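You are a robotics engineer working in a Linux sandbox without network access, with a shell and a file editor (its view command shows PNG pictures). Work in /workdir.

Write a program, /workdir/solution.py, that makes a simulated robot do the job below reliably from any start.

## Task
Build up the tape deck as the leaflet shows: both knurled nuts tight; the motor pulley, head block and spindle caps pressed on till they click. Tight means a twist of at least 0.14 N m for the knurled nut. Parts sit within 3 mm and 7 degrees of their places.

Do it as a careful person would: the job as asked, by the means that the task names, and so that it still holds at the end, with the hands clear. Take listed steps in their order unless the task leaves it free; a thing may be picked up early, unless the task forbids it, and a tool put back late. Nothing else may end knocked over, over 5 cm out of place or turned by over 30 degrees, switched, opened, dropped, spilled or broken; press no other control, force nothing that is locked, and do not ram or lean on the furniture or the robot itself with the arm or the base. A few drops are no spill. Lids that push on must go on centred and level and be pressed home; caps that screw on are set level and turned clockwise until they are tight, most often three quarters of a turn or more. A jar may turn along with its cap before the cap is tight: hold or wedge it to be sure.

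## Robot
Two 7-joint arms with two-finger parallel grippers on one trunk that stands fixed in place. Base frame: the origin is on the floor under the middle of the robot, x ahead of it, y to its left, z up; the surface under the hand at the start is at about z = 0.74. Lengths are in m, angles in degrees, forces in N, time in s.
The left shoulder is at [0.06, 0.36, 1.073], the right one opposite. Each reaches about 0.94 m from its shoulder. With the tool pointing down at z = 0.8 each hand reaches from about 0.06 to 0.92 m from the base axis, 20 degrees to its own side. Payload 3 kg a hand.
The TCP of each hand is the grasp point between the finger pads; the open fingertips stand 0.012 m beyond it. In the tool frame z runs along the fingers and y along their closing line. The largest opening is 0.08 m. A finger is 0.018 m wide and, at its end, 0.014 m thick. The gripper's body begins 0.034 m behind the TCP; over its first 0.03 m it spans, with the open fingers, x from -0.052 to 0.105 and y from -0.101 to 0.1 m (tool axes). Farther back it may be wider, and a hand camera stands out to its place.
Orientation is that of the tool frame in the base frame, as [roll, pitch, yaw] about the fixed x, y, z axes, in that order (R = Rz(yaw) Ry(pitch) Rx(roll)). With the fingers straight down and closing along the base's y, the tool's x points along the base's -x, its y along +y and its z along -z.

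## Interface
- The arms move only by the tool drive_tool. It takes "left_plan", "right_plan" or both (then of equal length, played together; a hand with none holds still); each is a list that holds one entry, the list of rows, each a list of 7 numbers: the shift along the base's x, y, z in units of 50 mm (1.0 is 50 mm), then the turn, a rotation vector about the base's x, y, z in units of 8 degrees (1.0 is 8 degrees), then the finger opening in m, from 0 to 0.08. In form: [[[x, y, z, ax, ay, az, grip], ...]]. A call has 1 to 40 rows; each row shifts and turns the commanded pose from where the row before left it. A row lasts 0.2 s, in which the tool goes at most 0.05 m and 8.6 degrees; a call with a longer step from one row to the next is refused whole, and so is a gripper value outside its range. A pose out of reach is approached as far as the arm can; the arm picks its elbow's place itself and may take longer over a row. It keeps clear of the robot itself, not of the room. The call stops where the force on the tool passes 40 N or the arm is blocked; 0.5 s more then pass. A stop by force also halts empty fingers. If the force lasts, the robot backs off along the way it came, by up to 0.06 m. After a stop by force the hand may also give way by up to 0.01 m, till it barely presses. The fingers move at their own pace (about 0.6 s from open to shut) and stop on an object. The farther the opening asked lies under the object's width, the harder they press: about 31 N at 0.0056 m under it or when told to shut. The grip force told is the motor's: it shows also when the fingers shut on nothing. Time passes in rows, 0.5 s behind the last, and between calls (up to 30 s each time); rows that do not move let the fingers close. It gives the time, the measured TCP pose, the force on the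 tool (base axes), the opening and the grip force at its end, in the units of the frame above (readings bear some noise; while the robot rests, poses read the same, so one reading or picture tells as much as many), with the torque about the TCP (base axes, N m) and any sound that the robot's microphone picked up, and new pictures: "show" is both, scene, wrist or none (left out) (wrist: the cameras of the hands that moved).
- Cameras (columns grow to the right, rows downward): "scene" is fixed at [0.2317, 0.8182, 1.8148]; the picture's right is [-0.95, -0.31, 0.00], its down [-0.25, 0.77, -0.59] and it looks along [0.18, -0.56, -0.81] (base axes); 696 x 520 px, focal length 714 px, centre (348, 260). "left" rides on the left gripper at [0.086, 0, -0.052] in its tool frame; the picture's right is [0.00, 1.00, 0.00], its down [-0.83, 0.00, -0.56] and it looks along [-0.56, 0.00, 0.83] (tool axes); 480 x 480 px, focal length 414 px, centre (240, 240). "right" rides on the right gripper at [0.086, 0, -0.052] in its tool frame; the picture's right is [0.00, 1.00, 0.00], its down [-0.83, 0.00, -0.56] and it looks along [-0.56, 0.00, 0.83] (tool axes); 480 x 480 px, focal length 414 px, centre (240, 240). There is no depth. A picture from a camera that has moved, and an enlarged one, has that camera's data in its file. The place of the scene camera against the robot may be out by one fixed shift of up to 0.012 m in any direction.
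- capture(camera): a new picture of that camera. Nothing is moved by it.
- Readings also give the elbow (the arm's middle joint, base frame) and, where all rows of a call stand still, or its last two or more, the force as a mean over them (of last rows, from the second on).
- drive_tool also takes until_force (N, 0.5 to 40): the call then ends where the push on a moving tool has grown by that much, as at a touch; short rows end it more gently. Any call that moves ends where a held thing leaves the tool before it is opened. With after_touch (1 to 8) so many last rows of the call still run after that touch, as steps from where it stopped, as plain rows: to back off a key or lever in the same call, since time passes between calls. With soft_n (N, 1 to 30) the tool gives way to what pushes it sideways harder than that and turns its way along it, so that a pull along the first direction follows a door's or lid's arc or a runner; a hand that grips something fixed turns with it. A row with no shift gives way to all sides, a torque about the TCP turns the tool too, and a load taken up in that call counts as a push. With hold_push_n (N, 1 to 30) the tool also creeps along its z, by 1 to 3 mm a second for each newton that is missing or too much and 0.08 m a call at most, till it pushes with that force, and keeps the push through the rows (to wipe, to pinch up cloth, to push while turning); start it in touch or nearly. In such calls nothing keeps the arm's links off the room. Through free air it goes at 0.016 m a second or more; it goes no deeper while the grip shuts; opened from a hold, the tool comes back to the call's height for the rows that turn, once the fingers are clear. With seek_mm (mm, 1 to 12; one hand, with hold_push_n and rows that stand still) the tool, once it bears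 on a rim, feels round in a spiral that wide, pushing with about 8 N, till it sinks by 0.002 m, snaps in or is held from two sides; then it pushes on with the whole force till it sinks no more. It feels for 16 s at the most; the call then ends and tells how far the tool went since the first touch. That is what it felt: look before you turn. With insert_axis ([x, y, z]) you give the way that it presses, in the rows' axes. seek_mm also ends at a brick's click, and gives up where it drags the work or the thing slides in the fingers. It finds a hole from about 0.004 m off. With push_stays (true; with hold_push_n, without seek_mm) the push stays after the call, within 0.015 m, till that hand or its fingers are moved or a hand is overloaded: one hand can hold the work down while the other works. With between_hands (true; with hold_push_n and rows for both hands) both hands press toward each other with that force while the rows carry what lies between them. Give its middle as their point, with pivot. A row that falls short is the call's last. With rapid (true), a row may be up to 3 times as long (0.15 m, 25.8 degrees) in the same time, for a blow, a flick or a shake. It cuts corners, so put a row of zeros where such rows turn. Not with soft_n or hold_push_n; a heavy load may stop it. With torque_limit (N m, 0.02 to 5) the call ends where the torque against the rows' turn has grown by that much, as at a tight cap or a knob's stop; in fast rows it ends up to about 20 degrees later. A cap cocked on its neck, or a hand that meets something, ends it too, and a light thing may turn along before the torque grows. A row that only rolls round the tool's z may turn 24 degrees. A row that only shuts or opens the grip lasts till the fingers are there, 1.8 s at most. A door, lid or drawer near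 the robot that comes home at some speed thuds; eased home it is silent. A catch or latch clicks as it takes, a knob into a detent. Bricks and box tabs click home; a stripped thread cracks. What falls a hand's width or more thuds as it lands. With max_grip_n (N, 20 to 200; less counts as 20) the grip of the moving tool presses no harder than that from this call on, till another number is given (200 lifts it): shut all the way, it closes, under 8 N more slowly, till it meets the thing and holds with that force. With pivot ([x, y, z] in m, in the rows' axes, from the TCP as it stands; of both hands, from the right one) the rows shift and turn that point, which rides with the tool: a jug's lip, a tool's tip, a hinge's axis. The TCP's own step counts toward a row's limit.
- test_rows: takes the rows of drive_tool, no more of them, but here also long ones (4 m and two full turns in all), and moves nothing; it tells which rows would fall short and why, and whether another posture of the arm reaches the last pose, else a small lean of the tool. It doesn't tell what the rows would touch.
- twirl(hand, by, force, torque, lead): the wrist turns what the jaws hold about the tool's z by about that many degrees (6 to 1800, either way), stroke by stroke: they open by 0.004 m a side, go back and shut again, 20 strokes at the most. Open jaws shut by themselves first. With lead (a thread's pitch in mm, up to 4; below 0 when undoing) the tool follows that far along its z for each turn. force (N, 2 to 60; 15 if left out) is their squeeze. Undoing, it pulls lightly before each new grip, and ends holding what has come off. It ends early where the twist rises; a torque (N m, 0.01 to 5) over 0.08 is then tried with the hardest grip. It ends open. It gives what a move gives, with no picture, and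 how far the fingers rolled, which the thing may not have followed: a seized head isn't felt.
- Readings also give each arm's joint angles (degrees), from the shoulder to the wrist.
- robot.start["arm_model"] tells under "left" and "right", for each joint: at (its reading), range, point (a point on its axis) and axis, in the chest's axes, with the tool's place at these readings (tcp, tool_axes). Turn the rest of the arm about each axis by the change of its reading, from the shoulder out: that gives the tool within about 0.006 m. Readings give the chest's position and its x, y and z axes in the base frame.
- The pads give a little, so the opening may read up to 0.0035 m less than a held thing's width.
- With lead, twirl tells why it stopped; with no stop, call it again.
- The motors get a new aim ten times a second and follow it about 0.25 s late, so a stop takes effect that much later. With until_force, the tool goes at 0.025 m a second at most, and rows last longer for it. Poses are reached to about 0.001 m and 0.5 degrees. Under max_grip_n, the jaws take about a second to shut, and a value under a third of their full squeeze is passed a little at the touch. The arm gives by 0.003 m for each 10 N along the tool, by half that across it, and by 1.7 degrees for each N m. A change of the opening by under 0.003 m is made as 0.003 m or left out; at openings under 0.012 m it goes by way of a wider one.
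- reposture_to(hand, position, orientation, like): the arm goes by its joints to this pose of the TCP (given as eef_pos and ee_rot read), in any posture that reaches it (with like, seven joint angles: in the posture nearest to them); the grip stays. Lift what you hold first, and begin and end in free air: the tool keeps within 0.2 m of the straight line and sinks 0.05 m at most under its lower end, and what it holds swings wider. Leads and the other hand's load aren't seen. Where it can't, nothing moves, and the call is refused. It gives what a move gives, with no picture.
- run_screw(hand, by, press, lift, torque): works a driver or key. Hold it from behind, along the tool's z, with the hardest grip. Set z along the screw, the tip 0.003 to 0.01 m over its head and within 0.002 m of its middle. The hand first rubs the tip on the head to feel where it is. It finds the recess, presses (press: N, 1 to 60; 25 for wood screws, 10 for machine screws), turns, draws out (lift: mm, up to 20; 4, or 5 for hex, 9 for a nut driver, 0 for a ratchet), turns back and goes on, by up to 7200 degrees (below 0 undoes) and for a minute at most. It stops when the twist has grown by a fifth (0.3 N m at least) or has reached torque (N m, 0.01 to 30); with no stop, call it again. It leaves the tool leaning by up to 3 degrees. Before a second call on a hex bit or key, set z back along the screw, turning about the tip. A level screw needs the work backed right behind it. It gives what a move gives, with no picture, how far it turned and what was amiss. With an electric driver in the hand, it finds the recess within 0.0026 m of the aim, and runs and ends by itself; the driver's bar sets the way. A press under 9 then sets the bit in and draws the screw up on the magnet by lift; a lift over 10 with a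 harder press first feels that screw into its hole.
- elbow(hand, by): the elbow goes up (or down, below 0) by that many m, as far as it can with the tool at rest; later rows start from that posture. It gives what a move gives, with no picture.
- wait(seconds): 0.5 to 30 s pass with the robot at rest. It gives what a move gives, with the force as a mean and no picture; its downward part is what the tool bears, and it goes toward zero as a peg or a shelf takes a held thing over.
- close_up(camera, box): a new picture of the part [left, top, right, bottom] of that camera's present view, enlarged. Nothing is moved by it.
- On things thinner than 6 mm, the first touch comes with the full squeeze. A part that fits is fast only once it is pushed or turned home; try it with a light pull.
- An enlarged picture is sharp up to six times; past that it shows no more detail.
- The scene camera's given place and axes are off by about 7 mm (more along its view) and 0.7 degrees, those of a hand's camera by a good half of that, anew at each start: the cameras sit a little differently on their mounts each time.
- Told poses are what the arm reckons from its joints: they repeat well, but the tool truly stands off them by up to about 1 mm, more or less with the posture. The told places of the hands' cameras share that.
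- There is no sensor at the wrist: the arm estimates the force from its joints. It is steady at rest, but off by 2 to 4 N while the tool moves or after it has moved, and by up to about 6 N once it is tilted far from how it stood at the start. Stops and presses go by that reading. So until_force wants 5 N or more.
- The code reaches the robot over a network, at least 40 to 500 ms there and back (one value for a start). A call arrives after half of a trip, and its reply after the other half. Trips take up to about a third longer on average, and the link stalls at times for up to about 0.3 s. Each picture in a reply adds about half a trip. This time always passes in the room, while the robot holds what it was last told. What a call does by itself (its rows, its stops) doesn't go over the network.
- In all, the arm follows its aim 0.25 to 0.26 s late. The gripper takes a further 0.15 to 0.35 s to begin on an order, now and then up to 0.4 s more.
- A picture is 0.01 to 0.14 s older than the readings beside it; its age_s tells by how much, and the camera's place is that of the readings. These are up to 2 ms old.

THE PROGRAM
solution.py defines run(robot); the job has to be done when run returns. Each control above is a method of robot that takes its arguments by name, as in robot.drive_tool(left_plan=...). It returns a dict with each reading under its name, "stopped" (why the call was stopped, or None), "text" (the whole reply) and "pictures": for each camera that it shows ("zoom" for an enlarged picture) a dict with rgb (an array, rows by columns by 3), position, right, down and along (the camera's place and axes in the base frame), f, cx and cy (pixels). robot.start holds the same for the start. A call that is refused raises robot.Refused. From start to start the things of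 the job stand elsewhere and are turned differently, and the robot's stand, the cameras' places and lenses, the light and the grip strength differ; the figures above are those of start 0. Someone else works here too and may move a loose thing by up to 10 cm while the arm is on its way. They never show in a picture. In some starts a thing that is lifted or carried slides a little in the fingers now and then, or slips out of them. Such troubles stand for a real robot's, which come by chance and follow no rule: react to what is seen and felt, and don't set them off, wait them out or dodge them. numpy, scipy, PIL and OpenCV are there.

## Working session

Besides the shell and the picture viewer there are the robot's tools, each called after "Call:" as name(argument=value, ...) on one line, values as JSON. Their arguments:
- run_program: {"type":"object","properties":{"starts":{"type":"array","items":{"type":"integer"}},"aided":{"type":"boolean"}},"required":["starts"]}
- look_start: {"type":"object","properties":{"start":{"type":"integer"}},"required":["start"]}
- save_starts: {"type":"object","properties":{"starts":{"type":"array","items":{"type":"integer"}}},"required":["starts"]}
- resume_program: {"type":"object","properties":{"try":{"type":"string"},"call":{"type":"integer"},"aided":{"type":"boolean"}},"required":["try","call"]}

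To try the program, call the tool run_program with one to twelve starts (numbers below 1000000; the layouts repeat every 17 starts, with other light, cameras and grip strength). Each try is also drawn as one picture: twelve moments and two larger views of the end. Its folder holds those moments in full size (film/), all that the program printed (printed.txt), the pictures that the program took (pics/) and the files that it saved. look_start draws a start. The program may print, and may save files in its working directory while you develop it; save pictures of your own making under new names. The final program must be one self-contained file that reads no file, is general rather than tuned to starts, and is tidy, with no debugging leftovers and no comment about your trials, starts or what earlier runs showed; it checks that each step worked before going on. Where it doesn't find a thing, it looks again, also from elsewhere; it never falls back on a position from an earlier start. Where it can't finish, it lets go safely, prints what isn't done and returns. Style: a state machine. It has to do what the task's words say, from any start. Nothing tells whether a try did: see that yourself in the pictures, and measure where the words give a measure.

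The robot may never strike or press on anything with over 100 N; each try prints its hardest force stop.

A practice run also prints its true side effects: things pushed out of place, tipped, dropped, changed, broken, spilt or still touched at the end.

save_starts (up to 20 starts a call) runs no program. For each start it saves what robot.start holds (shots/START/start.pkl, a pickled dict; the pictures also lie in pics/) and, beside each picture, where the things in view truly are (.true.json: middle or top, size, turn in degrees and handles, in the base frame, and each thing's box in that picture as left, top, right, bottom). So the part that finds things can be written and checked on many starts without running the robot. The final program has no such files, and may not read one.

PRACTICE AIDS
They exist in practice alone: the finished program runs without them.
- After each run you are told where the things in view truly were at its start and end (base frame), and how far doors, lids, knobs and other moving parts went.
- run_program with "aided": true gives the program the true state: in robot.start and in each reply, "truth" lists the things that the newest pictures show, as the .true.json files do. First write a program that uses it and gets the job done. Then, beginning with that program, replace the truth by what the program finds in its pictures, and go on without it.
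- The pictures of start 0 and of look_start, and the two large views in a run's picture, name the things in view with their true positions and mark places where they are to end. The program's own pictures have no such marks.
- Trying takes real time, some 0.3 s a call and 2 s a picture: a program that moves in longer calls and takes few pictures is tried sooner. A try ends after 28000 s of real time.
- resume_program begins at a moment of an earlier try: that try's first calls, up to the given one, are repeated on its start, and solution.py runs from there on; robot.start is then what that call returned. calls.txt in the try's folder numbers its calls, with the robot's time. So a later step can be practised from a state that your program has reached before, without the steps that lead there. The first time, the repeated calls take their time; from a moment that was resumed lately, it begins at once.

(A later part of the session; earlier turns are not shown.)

Call:
run_program(starts=[100,101,102,103,104,105,106,107,108,109])

```text
start 100: the program ran to its end; ended at 1245 s after 622 calls; force stops 0; side effects: none; picture: runs/029_start100/film.png
truly, at the start (base frame, m): tape deck middle [0.589, 0.05, 0.785], turned 9.0 degrees; brass flywheel middle [0.493, -0.141, 0.773], turned 28.0 degrees; idler wheel middle [0.485, -0.212, 0.76], turned -75.0 degrees; reel table middle [0.573, -0.182, 0.763], turned -89.0 degrees; guide roller middle [0.728, -0.139, 0.759], turned 111.0 degrees; reel table middle [0.645, -0.155, 0.763], turned 88.0 degrees; guide roller middle [0.459, -0.308, 0.759], turned 14.0 degrees; head plate middle [0.597, 0.312, 0.775], turned 2.0 degrees; pinch roller middle [0.709, 0.177, 0.75], turned -2.0 degrees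; motor pulley middle [0.628, -0.275, 0.758], turned -106.0 degrees; spindle cap middle [0.549, -0.269, 0.758], turned -89.0 degrees; spindle cap middle [0.546, -0.306, 0.758], turned -66.0 degrees; head block middle [0.632, 0.194, 0.76], turned -112.0 degrees; knurled nut middle [0.579, 0.193, 0.757], turned -63.0 degrees; knurled nut middle [0.466, 0.253, 0.757], turned -161.0 degrees; wheel board middle [0.594, -0.223, 0.748], turned -89.0 degrees
truly, at the end (base frame, m): tape deck middle [0.588, 0.049, 0.785], turned 9.0 degrees; brass flywheel middle [0.617, 0.013, 0.801], turned -43.0 degrees; idler wheel middle [0.609, 0.059, 0.79], turned -76.0 degrees; reel table middle [0.497, 0.087, 0.807], turned -127.0 degrees; guide roller middle [0.477, 0.028, 0.812], turned -160.0 degrees; reel table middle [0.663, 0.114, 0.807], turned -163.0 degrees; guide roller middle [0.7, 0.064, 0.812], turned 0.0 degrees; head plate middle [0.596, 0.003, 0.811], turned 9.0 degrees; pinch roller middle [0.619, -0.002, 0.812], turned 37.0 degrees; motor pulley middle [0.605, 0.085, 0.791], turned -80.0 degrees; spindle cap middle [0.497, 0.087, 0.828], turned -148.0 degrees; spindle cap middle [0.663, 0.114, 0.828], turned -56.0 degrees; head block middle [0.563, 0.006, 0.814], turned 9.0 degrees; knurled nut middle [0.511, -0.012, 0.81], turned -68.0 degrees; knurled nut middle [0.681, 0.016, 0.81], turned 176.0 degrees
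The tape deck is built up.

start 101: the program ran to its end; ended at 2116 s after 1108 calls; force stops 0; side effects: none; picture: runs/029_start101/film.png
truly, at the start (base frame, m): tape deck middle [0.466, -0.032, 0.785], turned -91.0 degrees; brass flywheel middle [0.3, -0.228, 0.773], turned -120.0 degrees; idler wheel middle [0.323, -0.362, 0.758], turned -154.0 degrees; reel table middle [0.463, -0.258, 0.763], turned 175.0 degrees; guide roller middle [0.559, -0.293, 0.759], turned 98.0 degrees; reel table middle [0.4, -0.361, 0.761], turned -177.0 degrees; guide roller middle [0.261, -0.301, 0.747], turned -99.0 degrees; head plate middle [0.43, 0.266, 0.775], turned 5.0 degrees; pinch roller middle [0.291, 0.218, 0.759], turned -79.0 degrees; motor pulley middle [0.56, -0.226, 0.758], turned 101.0 degrees; spindle cap middle [0.465, -0.348, 0.758], turned 19.0 degrees; spindle cap middle [0.637, -0.312, 0.747], turned -87.0 degrees; head block middle [0.47, 0.141, 0.758], turned -52.0 degrees; knurled nut middle [0.349, 0.204, 0.757], turned 125.0 degrees; knurled nut middle [0.56, 0.262, 0.757], turned -39.0 degrees; tape deck leaflet middle [0.721, 0.087, 0.873], turned -89.0 degrees
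truly, at the end (base frame, m): tape deck middle [0.466, -0.032, 0.785], turned -91.0 degrees; brass flywheel middle [0.425, -0.053, 0.801], turned -151.0 degrees; idler wheel middle [0.471, -0.055, 0.79], turned -161.0 degrees; reel table middle [0.52, 0.05, 0.807], turned -93.0 degrees; guide roller middle [0.466, 0.081, 0.812], turned 117.0 degrees; reel table middle [0.515, -0.118, 0.807], turned 122.0 degrees; guide roller middle [0.46, -0.146, 0.812], turned 174.0 degrees; head plate middle [0.418, -0.031, 0.811], turned -92.0 degrees; pinch roller middle [0.409, -0.053, 0.812], turned -132.0 degrees; motor pulley middle [0.498, -0.055, 0.791], turned 169.0 degrees; spindle cap middle [0.52, 0.05, 0.828], turned 134.0 degrees; spindle cap middle [0.516, -0.118, 0.828], turned 163.0 degrees; head block middle [0.428, 0.0, 0.814], turned -91.0 degrees; knurled nut middle [0.42, 0.055, 0.81], turned -62.0 degrees; knurled nut middle [0.416, -0.117, 0.81], turned -114.0 degrees; putty tin middle [0.52, -0.525, 0.757], turned -100.0 degrees
pick: the head block has moved
inspect: the head block is not where it was seen
set_down: the part has slipped out of the fingers
inspect: the spindle cap is not where it was seen
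The tape deck is built up.

start 102: the program ran to its end; ended at 1753 s after 903 calls; force stops 0; side effects: none; picture: runs/029_start102/film.png
truly, at the start (base frame, m): tape deck middle [0.485, 0.085, 0.785], turned 157.0 degrees; brass flywheel middle [0.335, -0.131, 0.773], turned -35.0 degrees; idler wheel middle [0.345, -0.248, 0.76], turned 84.0 degrees; reel table middle [0.44, -0.15, 0.763], turned -164.0 degrees; guide roller middle [0.625, -0.235, 0.759], turned 6.0 degrees; reel table middle [0.582, -0.148, 0.763], turned -113.0 degrees; guide roller middle [0.41, -0.092, 0.759], turned -70.0 degrees; head plate middle [0.485, 0.369, 0.775], turned -2.0 degrees; pinch roller middle [0.624, 0.249, 0.759], turned -43.0 degrees; motor pulley middle [0.596, -0.089, 0.758], turned -36.0 degrees; spindle cap middle [0.408, -0.293, 0.747], turned 2.0 degrees; spindle cap middle [0.511, -0.173, 0.758], turned -157.0 degrees; head block middle [0.491, 0.321, 0.76], turned 172.0 degrees; knurled nut middle [0.553, 0.25, 0.757], turned 72.0 degrees; knurled nut middle [0.468, 0.418, 0.757], turned 3.0 degrees; deck parts board middle [0.484, 0.334, 0.751], turned -92.0 degrees
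truly, at the end (base frame, m): tape deck middle [0.484, 0.085, 0.785], turned 157.0 degrees; brass flywheel middle [0.48, 0.13, 0.801], turned -46.0 degrees; idler wheel middle [0.461, 0.088, 0.79], turned 71.0 degrees; reel table middle [0.387, 0.07, 0.807], turned 83.0 degrees; guide roller middle [0.381, 0.132, 0.812], turned 100.0 degrees; reel table middle [0.541, 0.004, 0.807], turned -101.0 degrees; guide roller middle [0.589, 0.044, 0.812], turned 146.0 degrees; head plate middle [0.503, 0.129, 0.811], turned 157.0 degrees; pinch roller middle [0.486, 0.146, 0.812], turned -167.0 degrees; motor pulley middle [0.451, 0.064, 0.791], turned 59.0 degrees; spindle cap middle [0.386, 0.07, 0.828], turned -69.0 degrees; spindle cap middle [0.541, 0.004, 0.828], turned -78.0 degrees; head block middle [0.529, 0.109, 0.814], turned 157.0 degrees; knurled nut middle [0.582, 0.095, 0.81], turned 94.0 degrees; knurled nut middle [0.424, 0.163, 0.81], turned -179.0 degrees
pick: the spindle cap has moved
inspect: the spindle cap is not where it was seen
set_down: the part has slipped out of the fingers
The tape deck is built up.

start 103: the program ran to its end; ended at 1453 s after 755 calls; force stops 0; side effects: none; picture: runs/029_start103/film.png
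truly, at the start (base frame, m): tape deck middle [0.48, 0.136, 0.785], turned 176.0 degrees; brass flywheel middle [0.351, -0.039, 0.773], turned 63.0 degrees; idler wheel middle [0.373, -0.133, 0.76], turned -140.0 degrees; reel table middle [0.475, -0.061, 0.763], turned -89.0 degrees; guide roller middle [0.63, -0.151, 0.759], turned 71.0 degrees; reel table middle [0.611, -0.034, 0.763], turned -172.0 degrees; guide roller middle [0.653, -0.205, 0.747], turned -171.0 degrees; head plate middle [0.49, 0.415, 0.775], turned 0.0 degrees; pinch roller middle [0.626, 0.347, 0.759], turned 70.0 degrees; motor pulley middle [0.457, -0.117, 0.758], turned 96.0 degrees; spindle cap middle [0.491, -0.134, 0.758], turned -94.0 degrees; spindle cap middle [0.538, -0.137, 0.758], turned -117.0 degrees; head block middle [0.643, 0.287, 0.758], turned -96.0 degrees; knurled nut middle [0.37, 0.321, 0.757], turned 75.0 degrees; knurled nut middle [0.322, 0.387, 0.749], turned -94.0 degrees; wheel board middle [0.495, -0.103, 0.748], turned -89.0 degrees
truly, at the end (base frame, m): tape deck middle [0.48, 0.135, 0.785], turned 176.0 degrees; brass flywheel middle [0.461, 0.177, 0.801], turned 130.0 degrees; idler wheel middle [0.458, 0.131, 0.79], turned -163.0 degrees; reel table middle [0.392, 0.089, 0.807], turned 7.0 degrees; guide roller middle [0.593, 0.131, 0.812], turned 41.0 degrees; reel table middle [0.56, 0.078, 0.807], turned -122.0 degrees; guide roller middle [0.367, 0.146, 0.812], turned -111.0 degrees; head plate middle [0.482, 0.184, 0.811], turned 176.0 degrees; pinch roller middle [0.461, 0.193, 0.812], turned 7.0 degrees; motor pulley middle [0.455, 0.105, 0.791], turned -93.0 degrees; spindle cap middle [0.392, 0.089, 0.828], turned -28.0 degrees; spindle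 cap middle [0.56, 0.078, 0.828], turned 89.0 degrees; head block middle [0.514, 0.172, 0.814], turned 176.0 degrees; knurled nut middle [0.569, 0.178, 0.81], turned 34.0 degrees; knurled nut middle [0.397, 0.189, 0.81], turned 52.0 degrees
pick: the right arm finds no way
The tape deck is built up.

start 104: the program ran to its end; ended at 2136 s after 1690 calls; force stops 0; side effects: td nut0 on the floor; picture: runs/029_start104/film.png
truly, at the start (base frame, m): tape deck middle [0.563, 0.129, 0.785], turned 94.0 degrees; brass flywheel middle [0.489, -0.057, 0.773], turned -29.0 degrees; idler wheel middle [0.519, -0.129, 0.76], turned 98.0 degrees; reel table middle [0.62, -0.078, 0.763], turned -90.0 degrees; guide roller middle [0.617, -0.183, 0.759], turned -157.0 degrees; reel table middle [0.714, -0.114, 0.763], turned 4.0 degrees; guide roller middle [0.727, -0.201, 0.759], turned -4.0 degrees; head plate middle [0.64, 0.415, 0.775], turned 0.0 degrees; pinch roller middle [0.516, 0.357, 0.759], turned -48.0 degrees; motor pulley middle [0.75, -0.054, 0.758], turned 14.0 degrees; spindle cap middle [0.653, -0.193, 0.758], turned -135.0 degrees; spindle cap middle [0.544, -0.203, 0.758], turned 39.0 degrees; head block middle [0.693, 0.302, 0.76], turned 78.0 degrees; knurled nut middle [0.828, 0.424, 0.747], turned -146.0 degrees; knurled nut middle [0.456, 0.309, 0.747], turned -152.0 degrees; deck parts board middle [0.64, 0.38, 0.751], turned -90.0 degrees
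truly, at the end (base frame, m): tape deck middle [0.563, 0.129, 0.785], turned 94.0 degrees; brass flywheel middle [0.601, 0.154, 0.801], turned 34.0 degrees; idler wheel middle [0.555, 0.151, 0.79], turned 119.0 degrees; reel table middle [0.62, -0.078, 0.763], turned -90.0 degrees; guide roller middle [0.617, -0.183, 0.759], turned -157.0 degrees; reel table middle [0.683, -0.136, 0.763], turned 7.0 degrees; guide roller middle [0.727, -0.201, 0.759], turned -4.0 degrees; head plate middle [0.611, 0.132, 0.811], turned 94.0 degrees; pinch roller middle [0.516, 0.357, 0.759], turned -48.0 degrees; motor pulley middle [0.529, 0.149, 0.791], turned -146.0 degrees; spindle cap middle [0.653, -0.193, 0.758], turned -135.0 degrees; spindle cap middle [0.544, -0.203, 0.758], turned 39.0 degrees; head block middle [0.693, 0.302, 0.76], turned 78.0 degrees; knurled nut middle [0.616, 0.046, 0.81], turned 140.0 degrees
set_down: the part has slipped out of the fingers
inspect: the knurled nut is not where it was seen
inspect: the knurled nut is not where it was seen
choose: no knurled nut is in sight
inspect: the knurled nut is not where it was seen
inspect: the knurled nut is not where it was seen
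inspect: the knurled nut is not where it was seen
inspect: the knurled nut is not where it was seen
inspect: the knurled nut is not where it was seen
inspect: the knurled nut is not where it was seen
inspect: the knurled nut is not where it was seen
inspect: the knurled nut is not where it was seen
inspect: the knurled nut is not where it was seen
inspect: the knurled nut is not where it was seen
inspect: the knurled nut is not where it was seen
Not done: knurled nut, pinch roller, head block, guide roller, guide roller, reel table, reel table, spindle cap, spindle cap

start 105: the program ran to its end; ended at 1442 s after 699 calls; force stops 0; side effects: none; picture: runs/029_start105/film.png
truly, at the start (base frame, m): tape deck middle [0.632, -0.015, 0.785], turned -24.0 degrees; brass flywheel middle [0.51, -0.247, 0.773], turned 39.0 degrees; idler wheel middle [0.539, -0.317, 0.76], turned -92.0 degrees; reel table middle [0.6, -0.198, 0.763], turned -92.0 degrees; guide roller middle [0.705, -0.17, 0.747], turned 89.0 degrees; reel table middle [0.717, -0.236, 0.763], turned -92.0 degrees; guide roller middle [0.765, -0.29, 0.759], turned -83.0 degrees; head plate middle [0.632, 0.261, 0.775], turned -4.0 degrees; pinch roller middle [0.727, 0.205, 0.759], turned -151.0 degrees; motor pulley middle [0.699, -0.292, 0.758], turned 163.0 degrees; spindle cap middle [0.72, -0.426, 0.747], turned 119.0 degrees; spindle cap middle [0.62, -0.335, 0.758], turned -137.0 degrees; head block middle [0.521, 0.125, 0.751], turned -155.0 degrees; knurled nut middle [0.488, 0.26, 0.757], turned 58.0 degrees; knurled nut middle [0.666, 0.155, 0.757], turned -44.0 degrees; wheel board middle [0.65, -0.276, 0.748], turned -92.0 degrees
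truly, at the end (base frame, m): tape deck middle [0.631, -0.016, 0.785], turned -24.0 degrees; brass flywheel middle [0.635, -0.061, 0.801], turned 65.0 degrees; idler wheel middle [0.654, -0.019, 0.79], turned -117.0 degrees; reel table middle [0.576, 0.066, 0.807], turned -39.0 degrees; guide roller middle [0.527, 0.028, 0.812], turned -38.0 degrees; reel table middle [0.729, -0.003, 0.807], turned -36.0 degrees; guide roller middle [0.733, -0.065, 0.812], turned 3.0 degrees; head plate middle [0.612, -0.059, 0.811], turned -25.0 degrees; pinch roller middle [0.629, -0.076, 0.812], turned -175.0 degrees; motor pulley middle [0.665, 0.005, 0.791], turned 20.0 degrees; spindle cap middle [0.729, -0.003, 0.828], turned 145.0 degrees; spindle cap middle [0.576, 0.066, 0.828], turned -82.0 degrees; head block middle [0.587, -0.038, 0.814], turned -25.0 degrees; knurled nut middle [0.69, -0.095, 0.81], turned -29.0 degrees; knurled nut middle [0.533, -0.024, 0.81], turned -3.0 degrees
The tape deck is built up.

start 106: the program ran to its end; ended at 1797 s after 839 calls; force stops 0; side effects: none; picture: runs/029_start106/film.png
truly, at the start (base frame, m): tape deck middle [0.515, 0.087, 0.785], turned 25.0 degrees; brass flywheel middle [0.376, -0.096, 0.771], turned -128.0 degrees; idler wheel middle [0.393, -0.212, 0.76], turned -117.0 degrees; reel table middle [0.509, -0.15, 0.763], turned -170.0 degrees; guide roller middle [0.571, -0.196, 0.759], turned 47.0 degrees; reel table middle [0.605, -0.128, 0.763], turned -90.0 degrees; guide roller middle [0.558, -0.266, 0.747], turned 14.0 degrees; head plate middle [0.525, 0.375, 0.775], turned -1.0 degrees; pinch roller middle [0.661, 0.335, 0.759], turned -79.0 degrees; motor pulley middle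 [0.493, -0.205, 0.758], turned 162.0 degrees; spindle cap middle [0.662, -0.285, 0.749], turned -179.0 degrees; spindle cap middle [0.638, -0.18, 0.758], turned 122.0 degrees; head block middle [0.384, 0.333, 0.76], turned -21.0 degrees; knurled nut middle [0.596, 0.297, 0.757], turned 13.0 degrees; knurled nut middle [0.666, 0.221, 0.747], turned 28.0 degrees; wheel board middle [0.54, -0.17, 0.748], turned -90.0 degrees
truly, at the end (base frame, m): tape deck middle [0.515, 0.087, 0.785], turned 24.0 degrees; brass flywheel middle [0.551, 0.06, 0.801], turned 15.0 degrees; idler wheel middle [0.532, 0.101, 0.79], turned -123.0 degrees; reel table middle [0.417, 0.1, 0.807], turned -84.0 degrees; guide roller middle [0.413, 0.037, 0.812], turned 20.0 degrees; reel table middle [0.569, 0.169, 0.807], turned -47.0 degrees; guide roller middle [0.619, 0.131, 0.812], turned -24.0 degrees; head plate middle [0.534, 0.043, 0.811], turned 24.0 degrees; pinch roller middle [0.558, 0.044, 0.812], turned -35.0 degrees; motor pulley middle [0.521, 0.126, 0.791], turned 175.0 degrees; spindle cap middle [0.57, 0.169, 0.828], turned 68.0 degrees; spindle cap middle [0.417, 0.1, 0.828], turned 177.0 degrees; head block middle [0.502, 0.037, 0.814], turned 24.0 degrees; knurled nut middle [0.613, 0.079, 0.81], turned 20.0 degrees; knurled nut middle [0.456, 0.008, 0.81], turned -109.0 degrees
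pick: the reel table has moved
inspect: the reel table is not where it was seen
The tape deck is built up.

start 107: the program ran to its end; ended at 1557 s after 1028 calls; force stops 1, the hardest at 40 N; side effects: none; picture: runs/029_start107/film.png
truly, at the start (base frame, m): tape deck middle [0.575, 0.081, 0.785], turned 153.0 degrees; brass flywheel middle [0.438, -0.115, 0.773], turned 4.0 degrees; idler wheel middle [0.441, -0.176, 0.76], turned -95.0 degrees; reel table middle [0.526, -0.129, 0.763], turned -108.0 degrees; guide roller middle [0.548, -0.198, 0.759], turned -76.0 degrees; reel table middle [0.564, -0.251, 0.763], turned -85.0 degrees; guide roller middle [0.728, -0.103, 0.759], turned 3.0 degrees; head plate middle [0.565, 0.381, 0.775], turned 0.0 degrees; pinch roller middle [0.579, 0.328, 0.759], turned 155.0 degrees; motor pulley middle [0.685, -0.181, 0.758], turned 76.0 degrees; spindle cap middle [0.616, -0.181, 0.758], turned 131.0 degrees; spindle cap middle [0.579, -0.197, 0.758], turned 77.0 degrees; head block middle [0.708, 0.371, 0.76], turned 177.0 degrees; knurled nut middle [0.495, 0.264, 0.757], turned 119.0 degrees; knurled nut middle [0.691, 0.291, 0.757], turned -67.0 degrees; deck parts board middle [0.565, 0.346, 0.751], turned -90.0 degrees
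truly, at the end (base frame, m): tape deck middle [0.575, 0.082, 0.785], turned 153.0 degrees; brass flywheel middle [0.574, 0.127, 0.801], turned 77.0 degrees; idler wheel middle [0.553, 0.086, 0.79], turned -22.0 degrees; reel table middle [0.626, -0.003, 0.807], turned 166.0 degrees; guide roller middle [0.476, 0.136, 0.812], turned 8.0 degrees; reel table middle [0.477, 0.073, 0.807], turned -113.0 degrees; head plate middle [0.597, 0.124, 0.811], turned 153.0 degrees; pinch roller middle [0.581, 0.141, 0.812], turned -180.0 degrees; motor pulley middle [0.541, 0.063, 0.791], turned 24.0 degrees; spindle cap middle [0.477, 0.074, 0.828], turned 139.0 degrees; head block middle [0.621, 0.101, 0.814], turned 153.0 degrees; knurled nut middle [0.521, 0.164, 0.81], turned 177.0 degrees; knurled nut middle [0.674, 0.085, 0.81], turned -76.0 degrees
fit: the part has slipped out of the fingers
fit: the part has slipped out of the fingers
fit: the left arm did not get through: out of reach
recover: the left arm did not get through: out of reach
set_down: the part has slipped out of the fingers
set_down: the part has slipped out of the fingers
The tape deck is built up.

start 108: the program ran to its end; ended at 1328 s after 749 calls; force stops 0; side effects: none; picture: runs/029_start108/film.png
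truly, at the start (base frame, m): tape deck middle [0.511, 0.041, 0.785], turned -97.0 degrees; brass flywheel middle [0.41, -0.148, 0.773], turned -179.0 degrees; idler wheel middle [0.474, -0.262, 0.76], turned 22.0 degrees; reel table middle [0.384, -0.299, 0.763], turned 111.0 degrees; guide roller middle [0.628, -0.197, 0.759], turned 35.0 degrees; reel table middle [0.564, -0.152, 0.763], turned -117.0 degrees; guide roller middle [0.473, -0.203, 0.759], turned -172.0 degrees; head plate middle [0.476, 0.327, 0.775], turned 0.0 degrees; pinch roller middle [0.564, 0.23, 0.759], turned -122.0 degrees; motor pulley middle [0.508, -0.314, 0.748], turned -91.0 degrees; spindle cap middle [0.626, -0.145, 0.758], turned 98.0 degrees; spindle cap middle [0.608, -0.294, 0.758], turned 12.0 degrees; head block middle [0.616, 0.262, 0.76], turned -64.0 degrees; knurled nut middle [0.486, 0.223, 0.757], turned 21.0 degrees; knurled nut middle [0.433, 0.222, 0.757], turned -155.0 degrees; tape deck leaflet middle [0.81, 0.065, 0.873], turned -102.0 degrees
truly, at the end (base frame, m): tape deck middle [0.51, 0.041, 0.785], turned -97.0 degrees; brass flywheel middle [0.468, 0.024, 0.801], turned -176.0 degrees; idler wheel middle [0.514, 0.018, 0.79], turned 85.0 degrees; reel table middle [0.552, -0.049, 0.807], turned 114.0 degrees; guide roller middle [0.494, -0.07, 0.812], turned 1.0 degrees; head plate middle [0.463, 0.047, 0.811], turned -97.0 degrees; pinch roller middle [0.452, 0.026, 0.812], turned -8.0 degrees; motor pulley middle [0.539, 0.016, 0.791], turned -114.0 degrees; spindle cap middle [0.571, 0.119, 0.828], turned -5.0 degrees; spindle cap middle [0.552, -0.048, 0.828], turned -14.0 degrees; head block middle [0.475, 0.077, 0.814], turned -97.0 degrees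; knurled nut middle [0.472, 0.132, 0.81], turned 93.0 degrees; knurled nut middle [0.452, -0.038, 0.81], turned 144.0 degrees; putty tin middle [0.57, -0.475, 0.757], turned -100.0 degrees
pick: the knurled nut has moved
inspect: the knurled nut is not where it was seen
The tape deck is built up.

start 109: the program ran to its end; ended at 1322 s after 708 calls; force stops 0; side effects: none; picture: runs/029_start109/film.png
truly, at the start (base frame, m): tape deck middle [0.557, 0.087, 0.785], turned -92.0 degrees; brass flywheel middle [0.422, -0.075, 0.771], turned -89.0 degrees; idler wheel middle [0.388, -0.244, 0.76], turned -67.0 degrees; reel table middle [0.491, -0.123, 0.763], turned -180.0 degrees; guide roller middle [0.604, -0.235, 0.759], turned -139.0 degrees; reel table middle [0.605, -0.128, 0.763], turned -90.0 degrees; guide roller middle [0.656, -0.09, 0.759], turned 33.0 degrees; head plate middle [0.54, 0.365, 0.775], turned 0.0 degrees; pinch roller middle [0.65, 0.313, 0.759], turned 170.0 degrees; motor pulley middle [0.559, -0.141, 0.758], turned -113.0 degrees; spindle cap middle [0.681, -0.208, 0.758], turned 124.0 degrees; spindle cap middle [0.632, -0.179, 0.758], turned 154.0 degrees; head block middle [0.386, 0.357, 0.76], turned 135.0 degrees; knurled nut middle [0.625, 0.273, 0.757], turned -117.0 degrees; knurled nut middle [0.663, 0.246, 0.757], turned -123.0 degrees; wheel board middle [0.54, -0.17, 0.748], turned -90.0 degrees
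truly, at the end (base frame, m): tape deck middle [0.556, 0.087, 0.785], turned -92.0 degrees; brass flywheel middle [0.516, 0.067, 0.801], turned -135.0 degrees; idler wheel middle [0.561, 0.065, 0.79], turned 13.0 degrees; reel table middle [0.605, 0.002, 0.807], turned 127.0 degrees; guide roller middle [0.549, -0.025, 0.812], turned -150.0 degrees; reel table middle [0.611, 0.17, 0.807], turned -127.0 degrees; guide roller middle [0.557, 0.201, 0.812], turned 30.0 degrees; head plate middle [0.508, 0.089, 0.811], turned -92.0 degrees; pinch roller middle [0.5, 0.067, 0.812], turned -74.0 degrees; motor pulley middle [0.588, 0.064, 0.791], turned 163.0 degrees; spindle cap middle [0.605, 0.002, 0.828], turned 143.0 degrees; spindle cap middle [0.611, 0.169, 0.828], turned 25.0 degrees; head block middle [0.519, 0.121, 0.814], turned -92.0 degrees; knurled nut middle [0.511, 0.175, 0.81], turned -176.0 degrees; knurled nut middle [0.505, 0.003, 0.81], turned -21.0 degrees
fit: the part has slipped out of the fingers
The tape deck is built up.
```

```bash
cd /workdir; python u5.py 029 | cut -c1-230
```

```text
029_start100 t=1233 call 620 cpu 151 {'SURVEY': 1, 'PICK': 16, 'SET_DOWN': 2, 'FIT': 16, 'PUSH': 0, 'TIGHTEN': 2, 'REVIEW': 1} clicks 4 The tape deck is built up.
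029_start101 t=2103 call 1105 cpu 313 {'SURVEY': 4, 'PICK': 22, 'SET_DOWN': 7, 'FIT': 21, 'PUSH': 0, 'TIGHTEN': 2, 'REVIEW': 1} clicks 4 The tape deck is built up.
      PICK t=1136 head block   hover 0.09613 0.3214 [ 0.025 -2.87  -0.229]
      PICK t=1136 head block TROUBLE the head block has moved
      INSPECT t=1159 head block TROUBLE the head block is not where it was seen
      SET_DOWN t=1674 spindle cap TROUBLE the part has slipped out of the fingers
      INSPECT t=1823 spindle cap TROUBLE the spindle cap is not where it was seen
029_start102 t=1739 call 900 cpu 292 {'SURVEY': 3, 'PICK': 20, 'SET_DOWN': 5, 'FIT': 19, 'PUSH': 0, 'TIGHTEN': 2, 'REVIEW': 1} clicks 4 The tape deck is built up.
      PICK t=1178 spindle cap   hover 0.1378 0.0005774 [ 3.026  2.116 -0.064]
      PICK t=1178 spindle cap TROUBLE the spindle cap has moved
      INSPECT t=1193 spindle cap TROUBLE the spindle cap is not where it was seen
      SET_DOWN t=1409 spindle cap TROUBLE the part has slipped out of the fingers
029_start103 t=1442 call 753 cpu 198 {'SURVEY': 1, 'PICK': 20, 'SET_DOWN': 5, 'FIT': 19, 'PUSH': 0, 'TIGHTEN': 2, 'REVIEW': 1} clicks 4 The tape deck is built up.
      PICK t=600 knurled nut TROUBLE the right arm finds no way
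029_start104 t=2130 call 1687 cpu 765 {'SURVEY': 15, 'PICK': 8, 'SET_DOWN': 3, 'FIT': 8, 'PUSH': 0, 'TIGHTEN': 1, 'REVIEW': 0} clicks 1 Not done: knurled nut, pinch roller, head block, guide roller, guide r
      CHECK t=236 flywheel left   check 0.7704 0.9373 [-0.437  0.393  2.247] 0.4004
      SET_DOWN t=632 knurled nut   reply left stopped in row 39 (left hand): the held thing left the tool; the commanded pose is now the measured one thud [678.636 384.192 870.308] 0
      SET_DOWN t=632 knurled nut TROUBLE the part has slipped out of the fingers
      RECOVER t=641 knurled nut   reply left None thud, thud [678.736 384.092 870.508] 0.0061
      INSPECT t=694 knurled nut TROUBLE the knurled nut is not where it was seen
      INSPECT t=801 knurled nut TROUBLE the knurled nut is not where it was seen
      CHOOSE t=915 knurled nut TROUBLE no knurled nut is in sight
      INSPECT t=1004 knurled nut TROUBLE the knurled nut is not where it was seen
      INSPECT t=1108 knurled nut TROUBLE the knurled nut is not where it was seen
      INSPECT t=1226 knurled nut TROUBLE the knurled nut is not where it was seen
      INSPECT t=1328 knurled nut TROUBLE the knurled nut is not where it was seen
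      INSPECT t=1420 knurled nut TROUBLE the knurled nut is not where it was seen
      INSPECT t=1536 knurled nut TROUBLE the knurled nut is not where it was seen
      INSPECT t=1628 knurled nut TROUBLE the knurled nut is not where it was seen
      INSPECT t=1739 knurled nut TROUBLE the knurled nut is not where it was seen
      INSPECT t=1854 knurled nut TROUBLE the knurled nut is not where it was seen
      INSPECT t=1972 knurled nut TROUBLE the knurled nut is not where it was seen
      INSPECT t=2084 knurled nut TROUBLE the knurled nut is not where it was seen
029_start105 t=1431 call 697 cpu 186 {'SURVEY': 1, 'PICK': 20, 'SET_DOWN': 6, 'FIT': 20, 'PUSH': 0, 'TIGHTEN': 2, 'REVIEW': 1} clicks 4 The tape deck is built up.
029_start106 t=1782 call 836 cpu 271 {'SURVEY': 2, 'PICK': 21, 'SET_DOWN': 6, 'FIT': 20, 'PUSH': 0, 'TIGHTEN': 2, 'REVIEW': 1} clicks 4 The tape deck is built up.
      PICK t=1318 reel table   hover 0.04732 0.4129 [1.76  2.112 0.095]
      PICK t=1318 reel table TROUBLE the reel table has moved
      INSPECT t=1332 reel table TROUBLE the reel table is not where it was seen
029_start107 t=1546 call 1025 cpu 339 {'SURVEY': 5, 'PICK': 20, 'SET_DOWN': 5, 'FIT': 20, 'PUSH': 0, 'TIGHTEN': 2, 'REVIEW': 1} clicks 4 The tape deck is built up.
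      PICK t=106 motor pulley   reply right stopped in row 11 (right hand): the force on the tool passed its limit at 40 N (the readings are from after the stop); the commanded pose is now the m None [ 684.742 -184.35   766.048] 0
      FIT t=278 head plate TROUBLE the part has slipped out of the fingers
      FIT t=824 pinch roller   reply left stopped in row 11 (left hand): the held thing left the tool; the commanded pose is now the measured one thud [580.513 272.71  871.083] 0
      FIT t=824 pinch roller TROUBLE the part has slipped out of the fingers
      FIT t=966 head block   held 0.4057 0.6537 [0.108 1.5   4.406] [-0.705 -0.006  0.817] at [-0.535 -0.45  20.78 ] slid 0.4057 swung 0.
      FIT t=966 head block TROUBLE the left arm did not get through: out of reach
      RECOVER t=972 head block TROUBLE the left arm did not get through: out of reach
      SET_DOWN t=975 head block TROUBLE the part has slipped out of the fingers
      SET_DOWN t=1103 head block TROUBLE the part has slipped out of the fingers
029_start108 t=1317 call 747 cpu 195 {'SURVEY': 2, 'PICK': 17, 'SET_DOWN': 2, 'FIT': 16, 'PUSH': 0, 'TIGHTEN': 2, 'REVIEW': 1} clicks 4 The tape deck is built up.
      PICK t=607 knurled nut   hover 0.06378 0.3836 [-0.566 -0.342  0.005]
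      PICK t=607 knurled nut TROUBLE the knurled nut has moved
      INSPECT t=626 knurled nut TROUBLE the knurled nut is not where it was seen
029_start109 t=1311 call 706 cpu 179 {'SURVEY': 2, 'PICK': 16, 'SET_DOWN': 1, 'FIT': 16, 'PUSH': 0, 'TIGHTEN': 2, 'REVIEW': 1} clicks 4 The tape deck is built up.
      FIT t=817 pinch roller   reply left stopped in row 9 (left hand): the held thing left the tool; the commanded pose is now the measured one thud [592.287 220.362 871.097] 0
      FIT t=817 pinch roller TROUBLE the part has slipped out of the fingers
```

```bash
cd /workdir && grep -v "^    " runs/029_start104/log.txt | awk '/^CHOOSE.*knurled/{c++} c>=1' | head -75 | cut -c1-260
```

```text
CHOOSE t=328 knurled nut left [ 18  26   3 117  -3  37 -61]
INSPECT t=328 knurled nut left [ 18  26   3 117  -3  37 -61]
  closer 2 ((0.7512 0.8877)) ((knurle 178 165) (knurle 2 94) (knurle 2 92) (knurle 146 65))
  fine [454.298 310.132 749.75 ] [-0.023  0.02  -1.   ] low 1.891
PICK t=335 knurled nut left [  2  -3   5 156   1  26   0]
  grasp right lean 50 yaw -164.8 w 0.018 0.032 held [-0.521 -0.     3.322] v 5.43
  straighten [-15. -32. -16. 138.  -9.  73. -26.] [-38. -31.   3. 139.   1.  72. -36.] sweep [1.488 1.216 3.279] True
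  straightened 1.4 [-36. -30.   2. 139.   1.  72. -35.] [ 0.232  0.816 -0.497  3.489  1.748  1.742]
  straighten [  32.   56.   44.   87. -106.   57.  -69.] [ 77.  48. -18.  88. -65.  27. -72.] sweep [24.746 20.491 72.44 ] True
  straightened 3.3 [ 76.  48. -17.  88. -66.  27. -72.] [-0.793  1.022 -0.634  4.517  4.833  3.726]
  hover 0.8575 1 [ 1.674 -1.015  0.658]
  bottom 0.851 1 [0.227 0.103 1.84 ]
  grasped 0.0179 32.1
FIT t=367 knurled nut right [ 75  56 -18  83 -70  25 -64]
SET_DOWN t=367 knurled nut right [ 75  56 -18  83 -70  25 -64]
  rest lean -20 yaw 120 [ 0.523 -0.146  0.766] tilt 110
  straighten [ -25.   21.   45.  133.    9.   37. -108.] [  16.   15.    5.  132.   29.   40. -123.] sweep [ 5.854  3.632 13.092] True
  straightened 1.9 [  16.   15.    5.  132.   29.   41. -122.] [ 0.312  0.747  0.473 -4.082  7.112 -2.251]
  settle [0.336 0.063 0.427] [-0.132 -0.202  0.071]
INSPECT t=383 knurled nut right [  14   24    7  130   32   32 -127]
  closer 2 ((0.6808 0.9626)) ((knurle 52 127) (knurle 141 29) (knurle 117 28) (knurle 119 20))
  fine [ 518.097 -149.947  759.972] [-0.493  0.626  0.604] low 10.69
PICK t=389 knurled nut right [ 37  10 -12 135   3  33  -2]
  grasp right lean 52.77 yaw 128.3 w 0.018 0.032 held [-3.  0. 16.] v 3.489
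  straighten [ 59.  30. -21. 129. -65.  48. -32.] [ 37.  28.   2. 129. -73.  57. -28.] sweep [3.368 2.099 5.342] True
  hover 0.7155 0.8579 [ 0.061 -0.681  0.362]
  bottom 0.7535 0.835 [ 0.102 -0.11   1.189]
  grasped 0.0181 31.4
FIT t=402 knurled nut right [ 60  29 -21 129 -63  48 -31]
  held 0.8288 0.9352 [-0.015  0.456  0.289] [-0.    -0.019 -0.002] at [-2.549  0.456 15.719] slid 0.8288 swung 0.8337 [-0.158  0.338] -0.3125
  deck 0.7081 0.775 [ 0.474  0.617 -0.043  2.375]
  settle [-0.191  0.484  0.147] [-0.104  0.057 -0.053]
  reply right stopped in row 7 (right hand): the force on the tool changed by as much as was asked; the commanded pose now lies on the row's line, as far along as t None [614.402  44.848 828.617] 0.0181
  proud 9.353 xy [-0.209 -0.784]
  reply right stopped in row 2 (right hand): it sank and bears again, or is held from two sides; the commanded pose is now the measured one None [613.502  44.548 823.817] 0.0181
  reply right stopped in row 4 (right hand): the force on the tool changed by as much as was asked; the commanded pose now lies on the row's line, as far along as t None [613.502  44.548 823.817] 0.0181
  proud 4.553 xy [-1.109 -1.084]
RELEASE t=418 knurled nut right [42 42 -6 94  6 43  0]
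CHECK t=421 knurled nut right [42 37 -7 95  5 47  1]
  deck 0.7178 0.8276 [0.572 0.559 0.208 2.363]
  check 0.7902 0.9859 [-0.305 -0.298  4.533] 0.4933
TIGHTEN t=421 knurled nut right [42 37 -7 95  5 47  1]
  settle [ 0.341 -0.403  0.004] [ 0.071 -0.016  0.003]
  twirl 2760 1020 7 [616.7    46.39  822.723]
  twirl 1740 900 6 [616.6    46.59  822.123]
  reply right the twist at the wrist rose to the torque asked for None [616.     45.99  821.523] 0.0289
  twirl 839.8 261 4 [616.     45.99  821.523]
  grasped 0.0179 31.8
  wrung 32.1 (0.33 0.41 0.01)
CHECK t=595 knurled nut right [29 39  8 93 -7 48 13]
  deck 0.7363 0.6327 [ 0.272  0.462 -0.186  0.996]
  check 0.7838 0.8836 [-0.313 -0.22   0.02 ] 0.7548
CHOOSE t=595 knurled nut right [29 39  8 93 -7 48 13]
INSPECT t=595 knurled nut right [29 39  8 93 -7 48 13]
  straighten [ -8. -33. -22. 138. -12.  73. -23.] [-39. -31.   4. 139.   2.  72. -36.] sweep [2.231 2.069 6.574] True
  straightened 1.6 [-37. -31.   2. 139.   1.  72. -36.] [ 0.628 -0.861  0.709 -3.491 -3.491 -0.006]
  straighten [-25.  48.  28.  80. -24.  58. -78.] [ -7.  44.   3.  81.  -2.  55. -89.] sweep [ 4.155  3.146 10.012] True
  straightened 1.5 [ -8.  45.   4.  80.  -3.  56. -89.] [ 0.158  0.655  1.372 -1.883  1.596 -4.14 ]
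  closer 2 ((0.7407 1)) ((knurle 178 181) (knurle 1 124) (knurle 2 67) (knurle 158 56))
  fine [826.514 425.217 749.217] [-0.013  0.011 -1.   ] low 1.476
PICK t=611 knurled nut left [ -7  44   3  80  -2  55 -88]
  grasp left lean 45 yaw 135 w 0.018 0.028 held [-0.904  0.     2.904] v 5.024
  straighten [-10.  55.   2.  82.  70.  36.  69.] [-25.  57.  23.  84.  50.  26.  75.] sweep [ 5.437  0.887 10.496] True
  hover 0.8405 1 [ 0.659 -0.056  0.604]
  bottom 0.8457 0.9999 [ 0.098 -0.26   1.3  ]
  grasped 0.0179 32.7
FIT t=632 knurled nut left [-10  54   2  82  70  35  67]
SET_DOWN t=632 knurled nut left [-10  54   2  82  70  35  67]
  rest lean -22.5 yaw -150 [0.646 0.373 0.766] tilt 112.5
  reply left stopped in row 39 (left hand): the held thing left the tool; the commanded pose is now the measured one thud [678.636 384.192 870.308] 0
TROUBLE the part has slipped out of the fingers
RECOVER t=641 knurled nut left [ -19   33   15  101    6   57 -107]
  reply left None thud, thud [678.736 384.092 870.508] 0.0061
SURVEY t=643 knurled nut left [ -19   33   15  101    6   57 -107]
  straighten [-17. -32. -15. 138.  -8.  73. -27.] [-38. -31.   3. 139.   1.  72. -36.] sweep [0.933 1.197 2.997] True
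```

```bash
cd /workdir && grep -v "^    " runs/029_start107/log.txt | awk '/^CHOOSE.*motor/{c++} c>=1' | head -42 | cut -c1-330; echo ......; grep -v "^    " runs/029_start107/log.txt | awk '/^CHOOSE.*head block/{c++} c>=1' | head -75 | cut -c1-260
```

```text
CHOOSE t=59 motor pulley left [ 27   3  11 122   0  54  76]
INSPECT t=59 motor pulley left [ 27   3  11 122   0  54  76]
  straighten [  7. -38. -34. 138. -21.  76. -15.] [-37. -31.   2. 139.   1.  72. -35.] sweep [ 5.408  3.002 14.925] True
  straightened 2 [-35. -31.   1. 139.   0.  72. -35.] [-0.959 -0.193 -0.503  8.731 -5.228  1.768]
  straighten [-14.  36.  34. 102. -26.  50. -43.] [ 13.  30.   4. 104.  -3.  46. -58.] sweep [ 6.698  1.258 13.473] True
  straightened 1.7 [ 12.  31.   4. 103.  -4.  46. -57.] [  1.027   0.726  -0.509  -3.383   0.861 -10.98 ]
  closer 2 ((0.7771 0.9433)) ((motor  86 163) (motor  76 23) (motor  78 21) (motor  56 15))
  fine [ 685.411 -180.797  759.771] [-0.243 -0.968  0.055] low 10.7
PICK t=106 motor pulley right [ 12  31   4 103  -3  46 -57]
  grasp right lean -30 yaw 75.95 w 0.0158 0.0298 held [-9.458  0.    13.714] v 12.82
  straighten [-15.  42.  30. 112.  24.  21. -92.] [   1.   38.   13.  110.   46.   27. -106.] sweep [3.2   2.115 6.7  ] True
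  hover 0.8557 0.9949 [-0.016 -0.421  0.452]
  reply right stopped in row 11 (right hand): the force on the tool passed its limit at 40 N (the readings are from after the stop); the commanded pose is now the m None [ 684.742 -184.35   766.048] 0.0301
  bottom 0.839 0.9969 [ 0.413  1.273 -0.771]
  grasped 0.015 26.9
FIT t=126 motor pulley right [-15  42  30 111  24  21 -92]
SET_DOWN t=126 motor pulley right [-15  42  30 111  24  21 -92]
  rest lean 52.5 yaw -60 [ 0.688 -0.181  0.767] tilt 4.377
  settle [ 0.718 -1.978 -0.901] [-0.116  0.463  0.034]
  settle [-0.4    0.466 -0.001] [ 0.254 -0.16   0.012]
  reply right stopped in row 13 (right hand): the force on the tool changed by as much as was asked; the commanded pose now lies on the row's line, as far along as  None [ 688.768 -181.457  768.645] 0.0147
INSPECT t=142 motor pulley right [-3 55 10 79 38 77 45]
  closer 2 ((0.8576 0.8865)) ((motor  0 185) (motor  178 26) (motor  178 26) (motor  176 18))
  fine [ 685.936 -177.466  764.119] [-0.007 -0.005  1.   ] low 11.55
PICK t=148 motor pulley right [ 11  30   5 103  -3  46   2]
  grasp right lean 1.519e-05 yaw -45 w 0.0158 0.0298 held [ 0.    -0.    14.327] v 4.173
  hover 0.843 1 [-0.797 -0.317  0.351]
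  bottom 0.8471 1 [-0.127  0.153  0.161]
  grasped 0.015 27.3
FIT t=161 motor pulley right [ 21  39  -5 102   6  37  56]
  held 0.8033 0.9892 [ 0.11  -0.925  0.223] [-0.25  0.   -0.  ] at [ 0.625 -0.925 14.702] slid 0.8033 swung 0.7993 [0.353 0.011] -0.2238
  deck 0.7825 0.6077 [ 0.058 -0.286  0.052 -0.711]
  settle [ 0.374 -0.063 -0.808] [-0.279  0.045 -0.017]
  reply right stopped in row 10 (right hand): the force on the tool changed by as much as was asked; the commanded pose now lies on the row's line, as far along as  None [541.057  63.162 796.109] 0.015
  proud 1.808 xy [-0.474  0.063]
PRESS t=170 motor pulley right [ 34  39   7 105  -8  35  28]
  reply right None snap [541.357  63.062 793.809] 0.0147
  press 16 (-5.3 -5.4 14.6) 0.7938
  eased (-0.5 -1 1.9) 0.7938
RELEASE t=173 motor pulley right [ 34  39   7 105  -8  35  28]
CHECK t=175 motor pulley right [ 33  34   8 105  -7  40  28]
  deck 0.761 0.6047 [-0.248 -0.317  0.117 -0.294]
......
CHOOSE t=948 head block left [  5  21  17 124 -11  35 -71]
INSPECT t=948 head block left [  5  21  17 124 -11  35 -71]
  closer 2 ((0.8261 0.8741)) ((head b 0 222) (head b 178 113) (head b 26 80) (head b 26 80))
  fine [708.809 368.987 759.678] [-0.    -0.018  1.   ] low 8.271
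PICK t=955 head block left [  3  29  -4 104   3  45  -2]
  grasp left lean 1.995e-05 yaw -2.962 w 0.0219 0.0359 held [ 0.    -1.95  16.432] v 4.201
  hover 0.8964 0.8232 [-0.684 -0.286 -0.487]
  bottom 0.8823 0.7999 [ 0.216 -0.083 -0.159]
  grasped 0.0217 27
FIT t=966 head block left [  2  38  -3 103   3  37  -6]
  held 0.4057 0.6537 [0.108 1.5   4.406] [-0.705 -0.006  0.817] at [-0.535 -0.45  20.78 ] slid 0.4057 swung 0.44 [-9.699 -2.665] -33.26
  deck 0.662 1.259 [ 0.123 -0.446 -0.226  0.533]
TROUBLE the left arm did not get through: out of reach
RECOVER t=972 head block left [ 19  30   5 112  -4  37   0]
TROUBLE the left arm did not get through: out of reach
RECOVER t=974 head block left [ 19  28   5 112  -4  39   0]
SET_DOWN t=975 head block left [ 19  27   5 112  -4  40   0]
  rest lean 0 yaw -60 [0.686 0.369 0.766] tilt 0
  reply left stopped in row 8 (left hand): the held thing left the tool; the commanded pose is now the measured one None [682.246 352.379 870.65 ] 0
TROUBLE the part has slipped out of the fingers
RECOVER t=978 head block left [ -5  28   6 111  -4  41 -54]
SURVEY t=980 head block left [ -5  28   6 111  -4  41 -54]
  straighten [-11. -33. -20. 138. -11.  73. -24.] [-37. -31.   2. 139.   1.  72. -35.] sweep [1.802 1.322 4.986] True
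  straightened 1.4 [-35. -31.   0. 139.   0.  72. -34.] [-0.369 -0.246 -0.595  1.744  1.747  1.744]
  straighten [ 14.   6.  28. 119.  -3.  55.   2.] [ 37.   6.   4. 119.  -0.  55.   0.] sweep [2.407 0.644 2.467] True
  straightened 1.5 [ 28.   6.  13. 119.  -1.  55.   1.] [ 0.629 -1.009  0.033  4.922 -0.374  1.478]
calibrated 0.7305 [0.576 0.082 0.74 ] ()
  stock ((reel table [ 0.564 -0.251  0.766] 0 372 False) (reel table [ 0.526 -0.129  0.765] 0 334 False) (guide roller [ 0.728 -0.102  0.76 ] 0 196 False) (spindle cap [ 0.616 -0.181  0.758] 0 188 False) (guide roller [ 0.548 -0.198  0.76 ] 0 182 False) (spind
CHOOSE t=1027 head block right [ 18  19  14 101  -5  60 -70]
INSPECT t=1027 head block right [ 18  19  14 101  -5  60 -70]
  straighten [-16.  17.  31. 131. -15.  35.  40.] [ 14.  14.   2. 132.  -1.  34.  31.] sweep [2.119 0.987 6.055] True
  straightened 1.6 [ 13.  14.   2. 132.  -1.  34.  30.] [ 0.497 -0.335 -1.295 -5.076 -1.283  0.54 ]
  closer 2 ((0.7121 0.9695)) ((head b 92 194) (head b 86 178) (head b 85 167) (head b 85 167))
  straighten [ -12.   16.   27.  132.  -13.   35. -141.] [  14.   14.    2.  132.   -1.   34. -149.] sweep [1.708 0.85  3.847] True
  straightened 1.5 [  12.   14.    4.  132.   -2.   34. -148.] [ 0.415  0.155  0.817  2.55  -2.954  2.288]
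  closer 3 ((0.7112 0.9615)) ((head b 90 190) (head b 86 187) (head b 86 187) (head b 86 176))
  straighten [ 44.  16. -28. 131.  13.  35.  81.] [ 14.  14.   2. 132.  -1.  34.  91.] sweep [2.098 1.197 5.139] True
  straightened 1.6 [ 14.  14.   2. 132.  -2.  34.  91.] [ 0.781 -0.31   0.552  8.87  -0.722 -4.688]
  closer 4 ((0.73 0.9161)) ((head b 91 194) (head b 85 172) (head b 85 172) (head b 85 172))
  fine [569.294 215.285 747.705] [ 0.301 -0.953 -0.025] low -1.622
PICK t=1086 head block left [ 14  14   1 131  -1  34  90]
  grasp left lean 30 yaw 107.5 w 0.036 0.04 held [-6.031  0.     5.75 ] v 6.871
  hover 0.7499 0.9638 [-0.375 -0.124 -0.182]
  bottom 0.7757 0.9374 [ 0.112  0.341 -0.468]
  grasped 0.0357 27.1
FIT t=1103 head block left [ -4  26  18 132  68  19  54]
SET_DOWN t=1103 head block left [ -4  26  18 132  68  19  54]
  rest lean 30 yaw -90 [0.58  0.296 0.767] tilt 90
  reply left stopped in row 6 (left hand): the held thing left the tool; the commanded pose is now the measured one None [567.285 226.292 871.156] 0
TROUBLE the part has slipped out of the fingers
RECOVER t=1106 head block left [ -2  14  15 136  54  24  62]
SURVEY t=1107 head block left [ -1  14  15 136  54  24  62]
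  straighten [-12. -33. -19. 138. -10.  73. -25.] [-37. -31.   2. 139.   1.  72. -35.] sweep [2.041 1.44  4.484] True
  straightened 1.4 [-35. -31.   0. 139.  -0.  72. -34.] [-0.962 -0.529  0.378  1.745  0.003  3.491]
  straighten [ 14.   6.  27. 119.  -3.  55.   2.] [ 37.   5.   4. 119.  -0.  55.   0.] sweep [2.324 0.546 1.3  ] True
  straightened 1.4 [ 29.   6.  11. 119.  -1.  55.   1.] [ 0.647 -0.711  0.301  1.138 -1.323  3.767]
calibrated 0.7268 [0.576 0.082 0.74 ] ()
  stock ((reel table [ 0.564 -0.251  0.765] 0 383 False) (reel table [ 0.526 -0.129  0.765] 0 332 False) (guide roller [ 0.727 -0.102  0.761] 0 201 False) (spindle cap [ 0.616 -0.181  0.759] 0 190 False) (guide roller [ 0.548 -0.198  0.761] 0 180 False) (spind
CHOOSE t=1155 head block right [ 24  18   7 101  -2  60 -73]
INSPECT t=1155 head block right [ 24  18   7 101  -2  60 -73]
  straighten [-13. -32. -18. 138. -10.  73. -25.] [-39. -31.   3. 139.   2.  72. -36.] sweep [1.583 0.974 5.136] True
  straightened 1.4 [-37. -31.   2. 138.   1.  72. -36.] [-0.376 -1.06  -0.139  5.236  0.005  1.745]
  straighten [-11.  22.  25. 122. -15.  39.  10.] [ 12.  20.   2. 122.  -1.  38.   1.] sweep [2.025 1.332 4.615] True
  straightened 2.1 [ 11.  20.   3. 122.  -1.  38.   1.] [-0.588  0.277 -0.322 -2.109 -1.283 -0.663]
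  closer 2 ((0.7511 0.9111)) ((head b 179 180) (head b 178 141) (head b 177 99) (head b 177 99))
  fine [619.897 223.876 751.058] [-0.004 -0.012 -1.   ] low -0.3621
PICK t=1198 head block left [ -3  21  17 121 -10  38 -82]
  grasp left lean -20 yaw -122.2 w 0.0219 0.0359 held [-4.33   1.95  -2.396] v 7.375
  straighten [ -18.   37.   28.  115.    2.   40. -118.] [   6.   33.    4.  114.   24.   43. -132.] sweep [5.063 1.401 8.249] True
  hover 0.7683 0.9858 [ 0.284  0.097 -0.406]
  bottom 0.7318 0.9627 [-0.048 -0.148 -0.036]
  grasped 0.0217 27
FIT t=1216 head block left [ -18   37   28  115    1   40 -117]
SET_DOWN t=1216 head block left [ -18   37   28  115    1   40 -117]
  rest lean 55 yaw -90 [0.563 0.344 0.772] tilt 105
```

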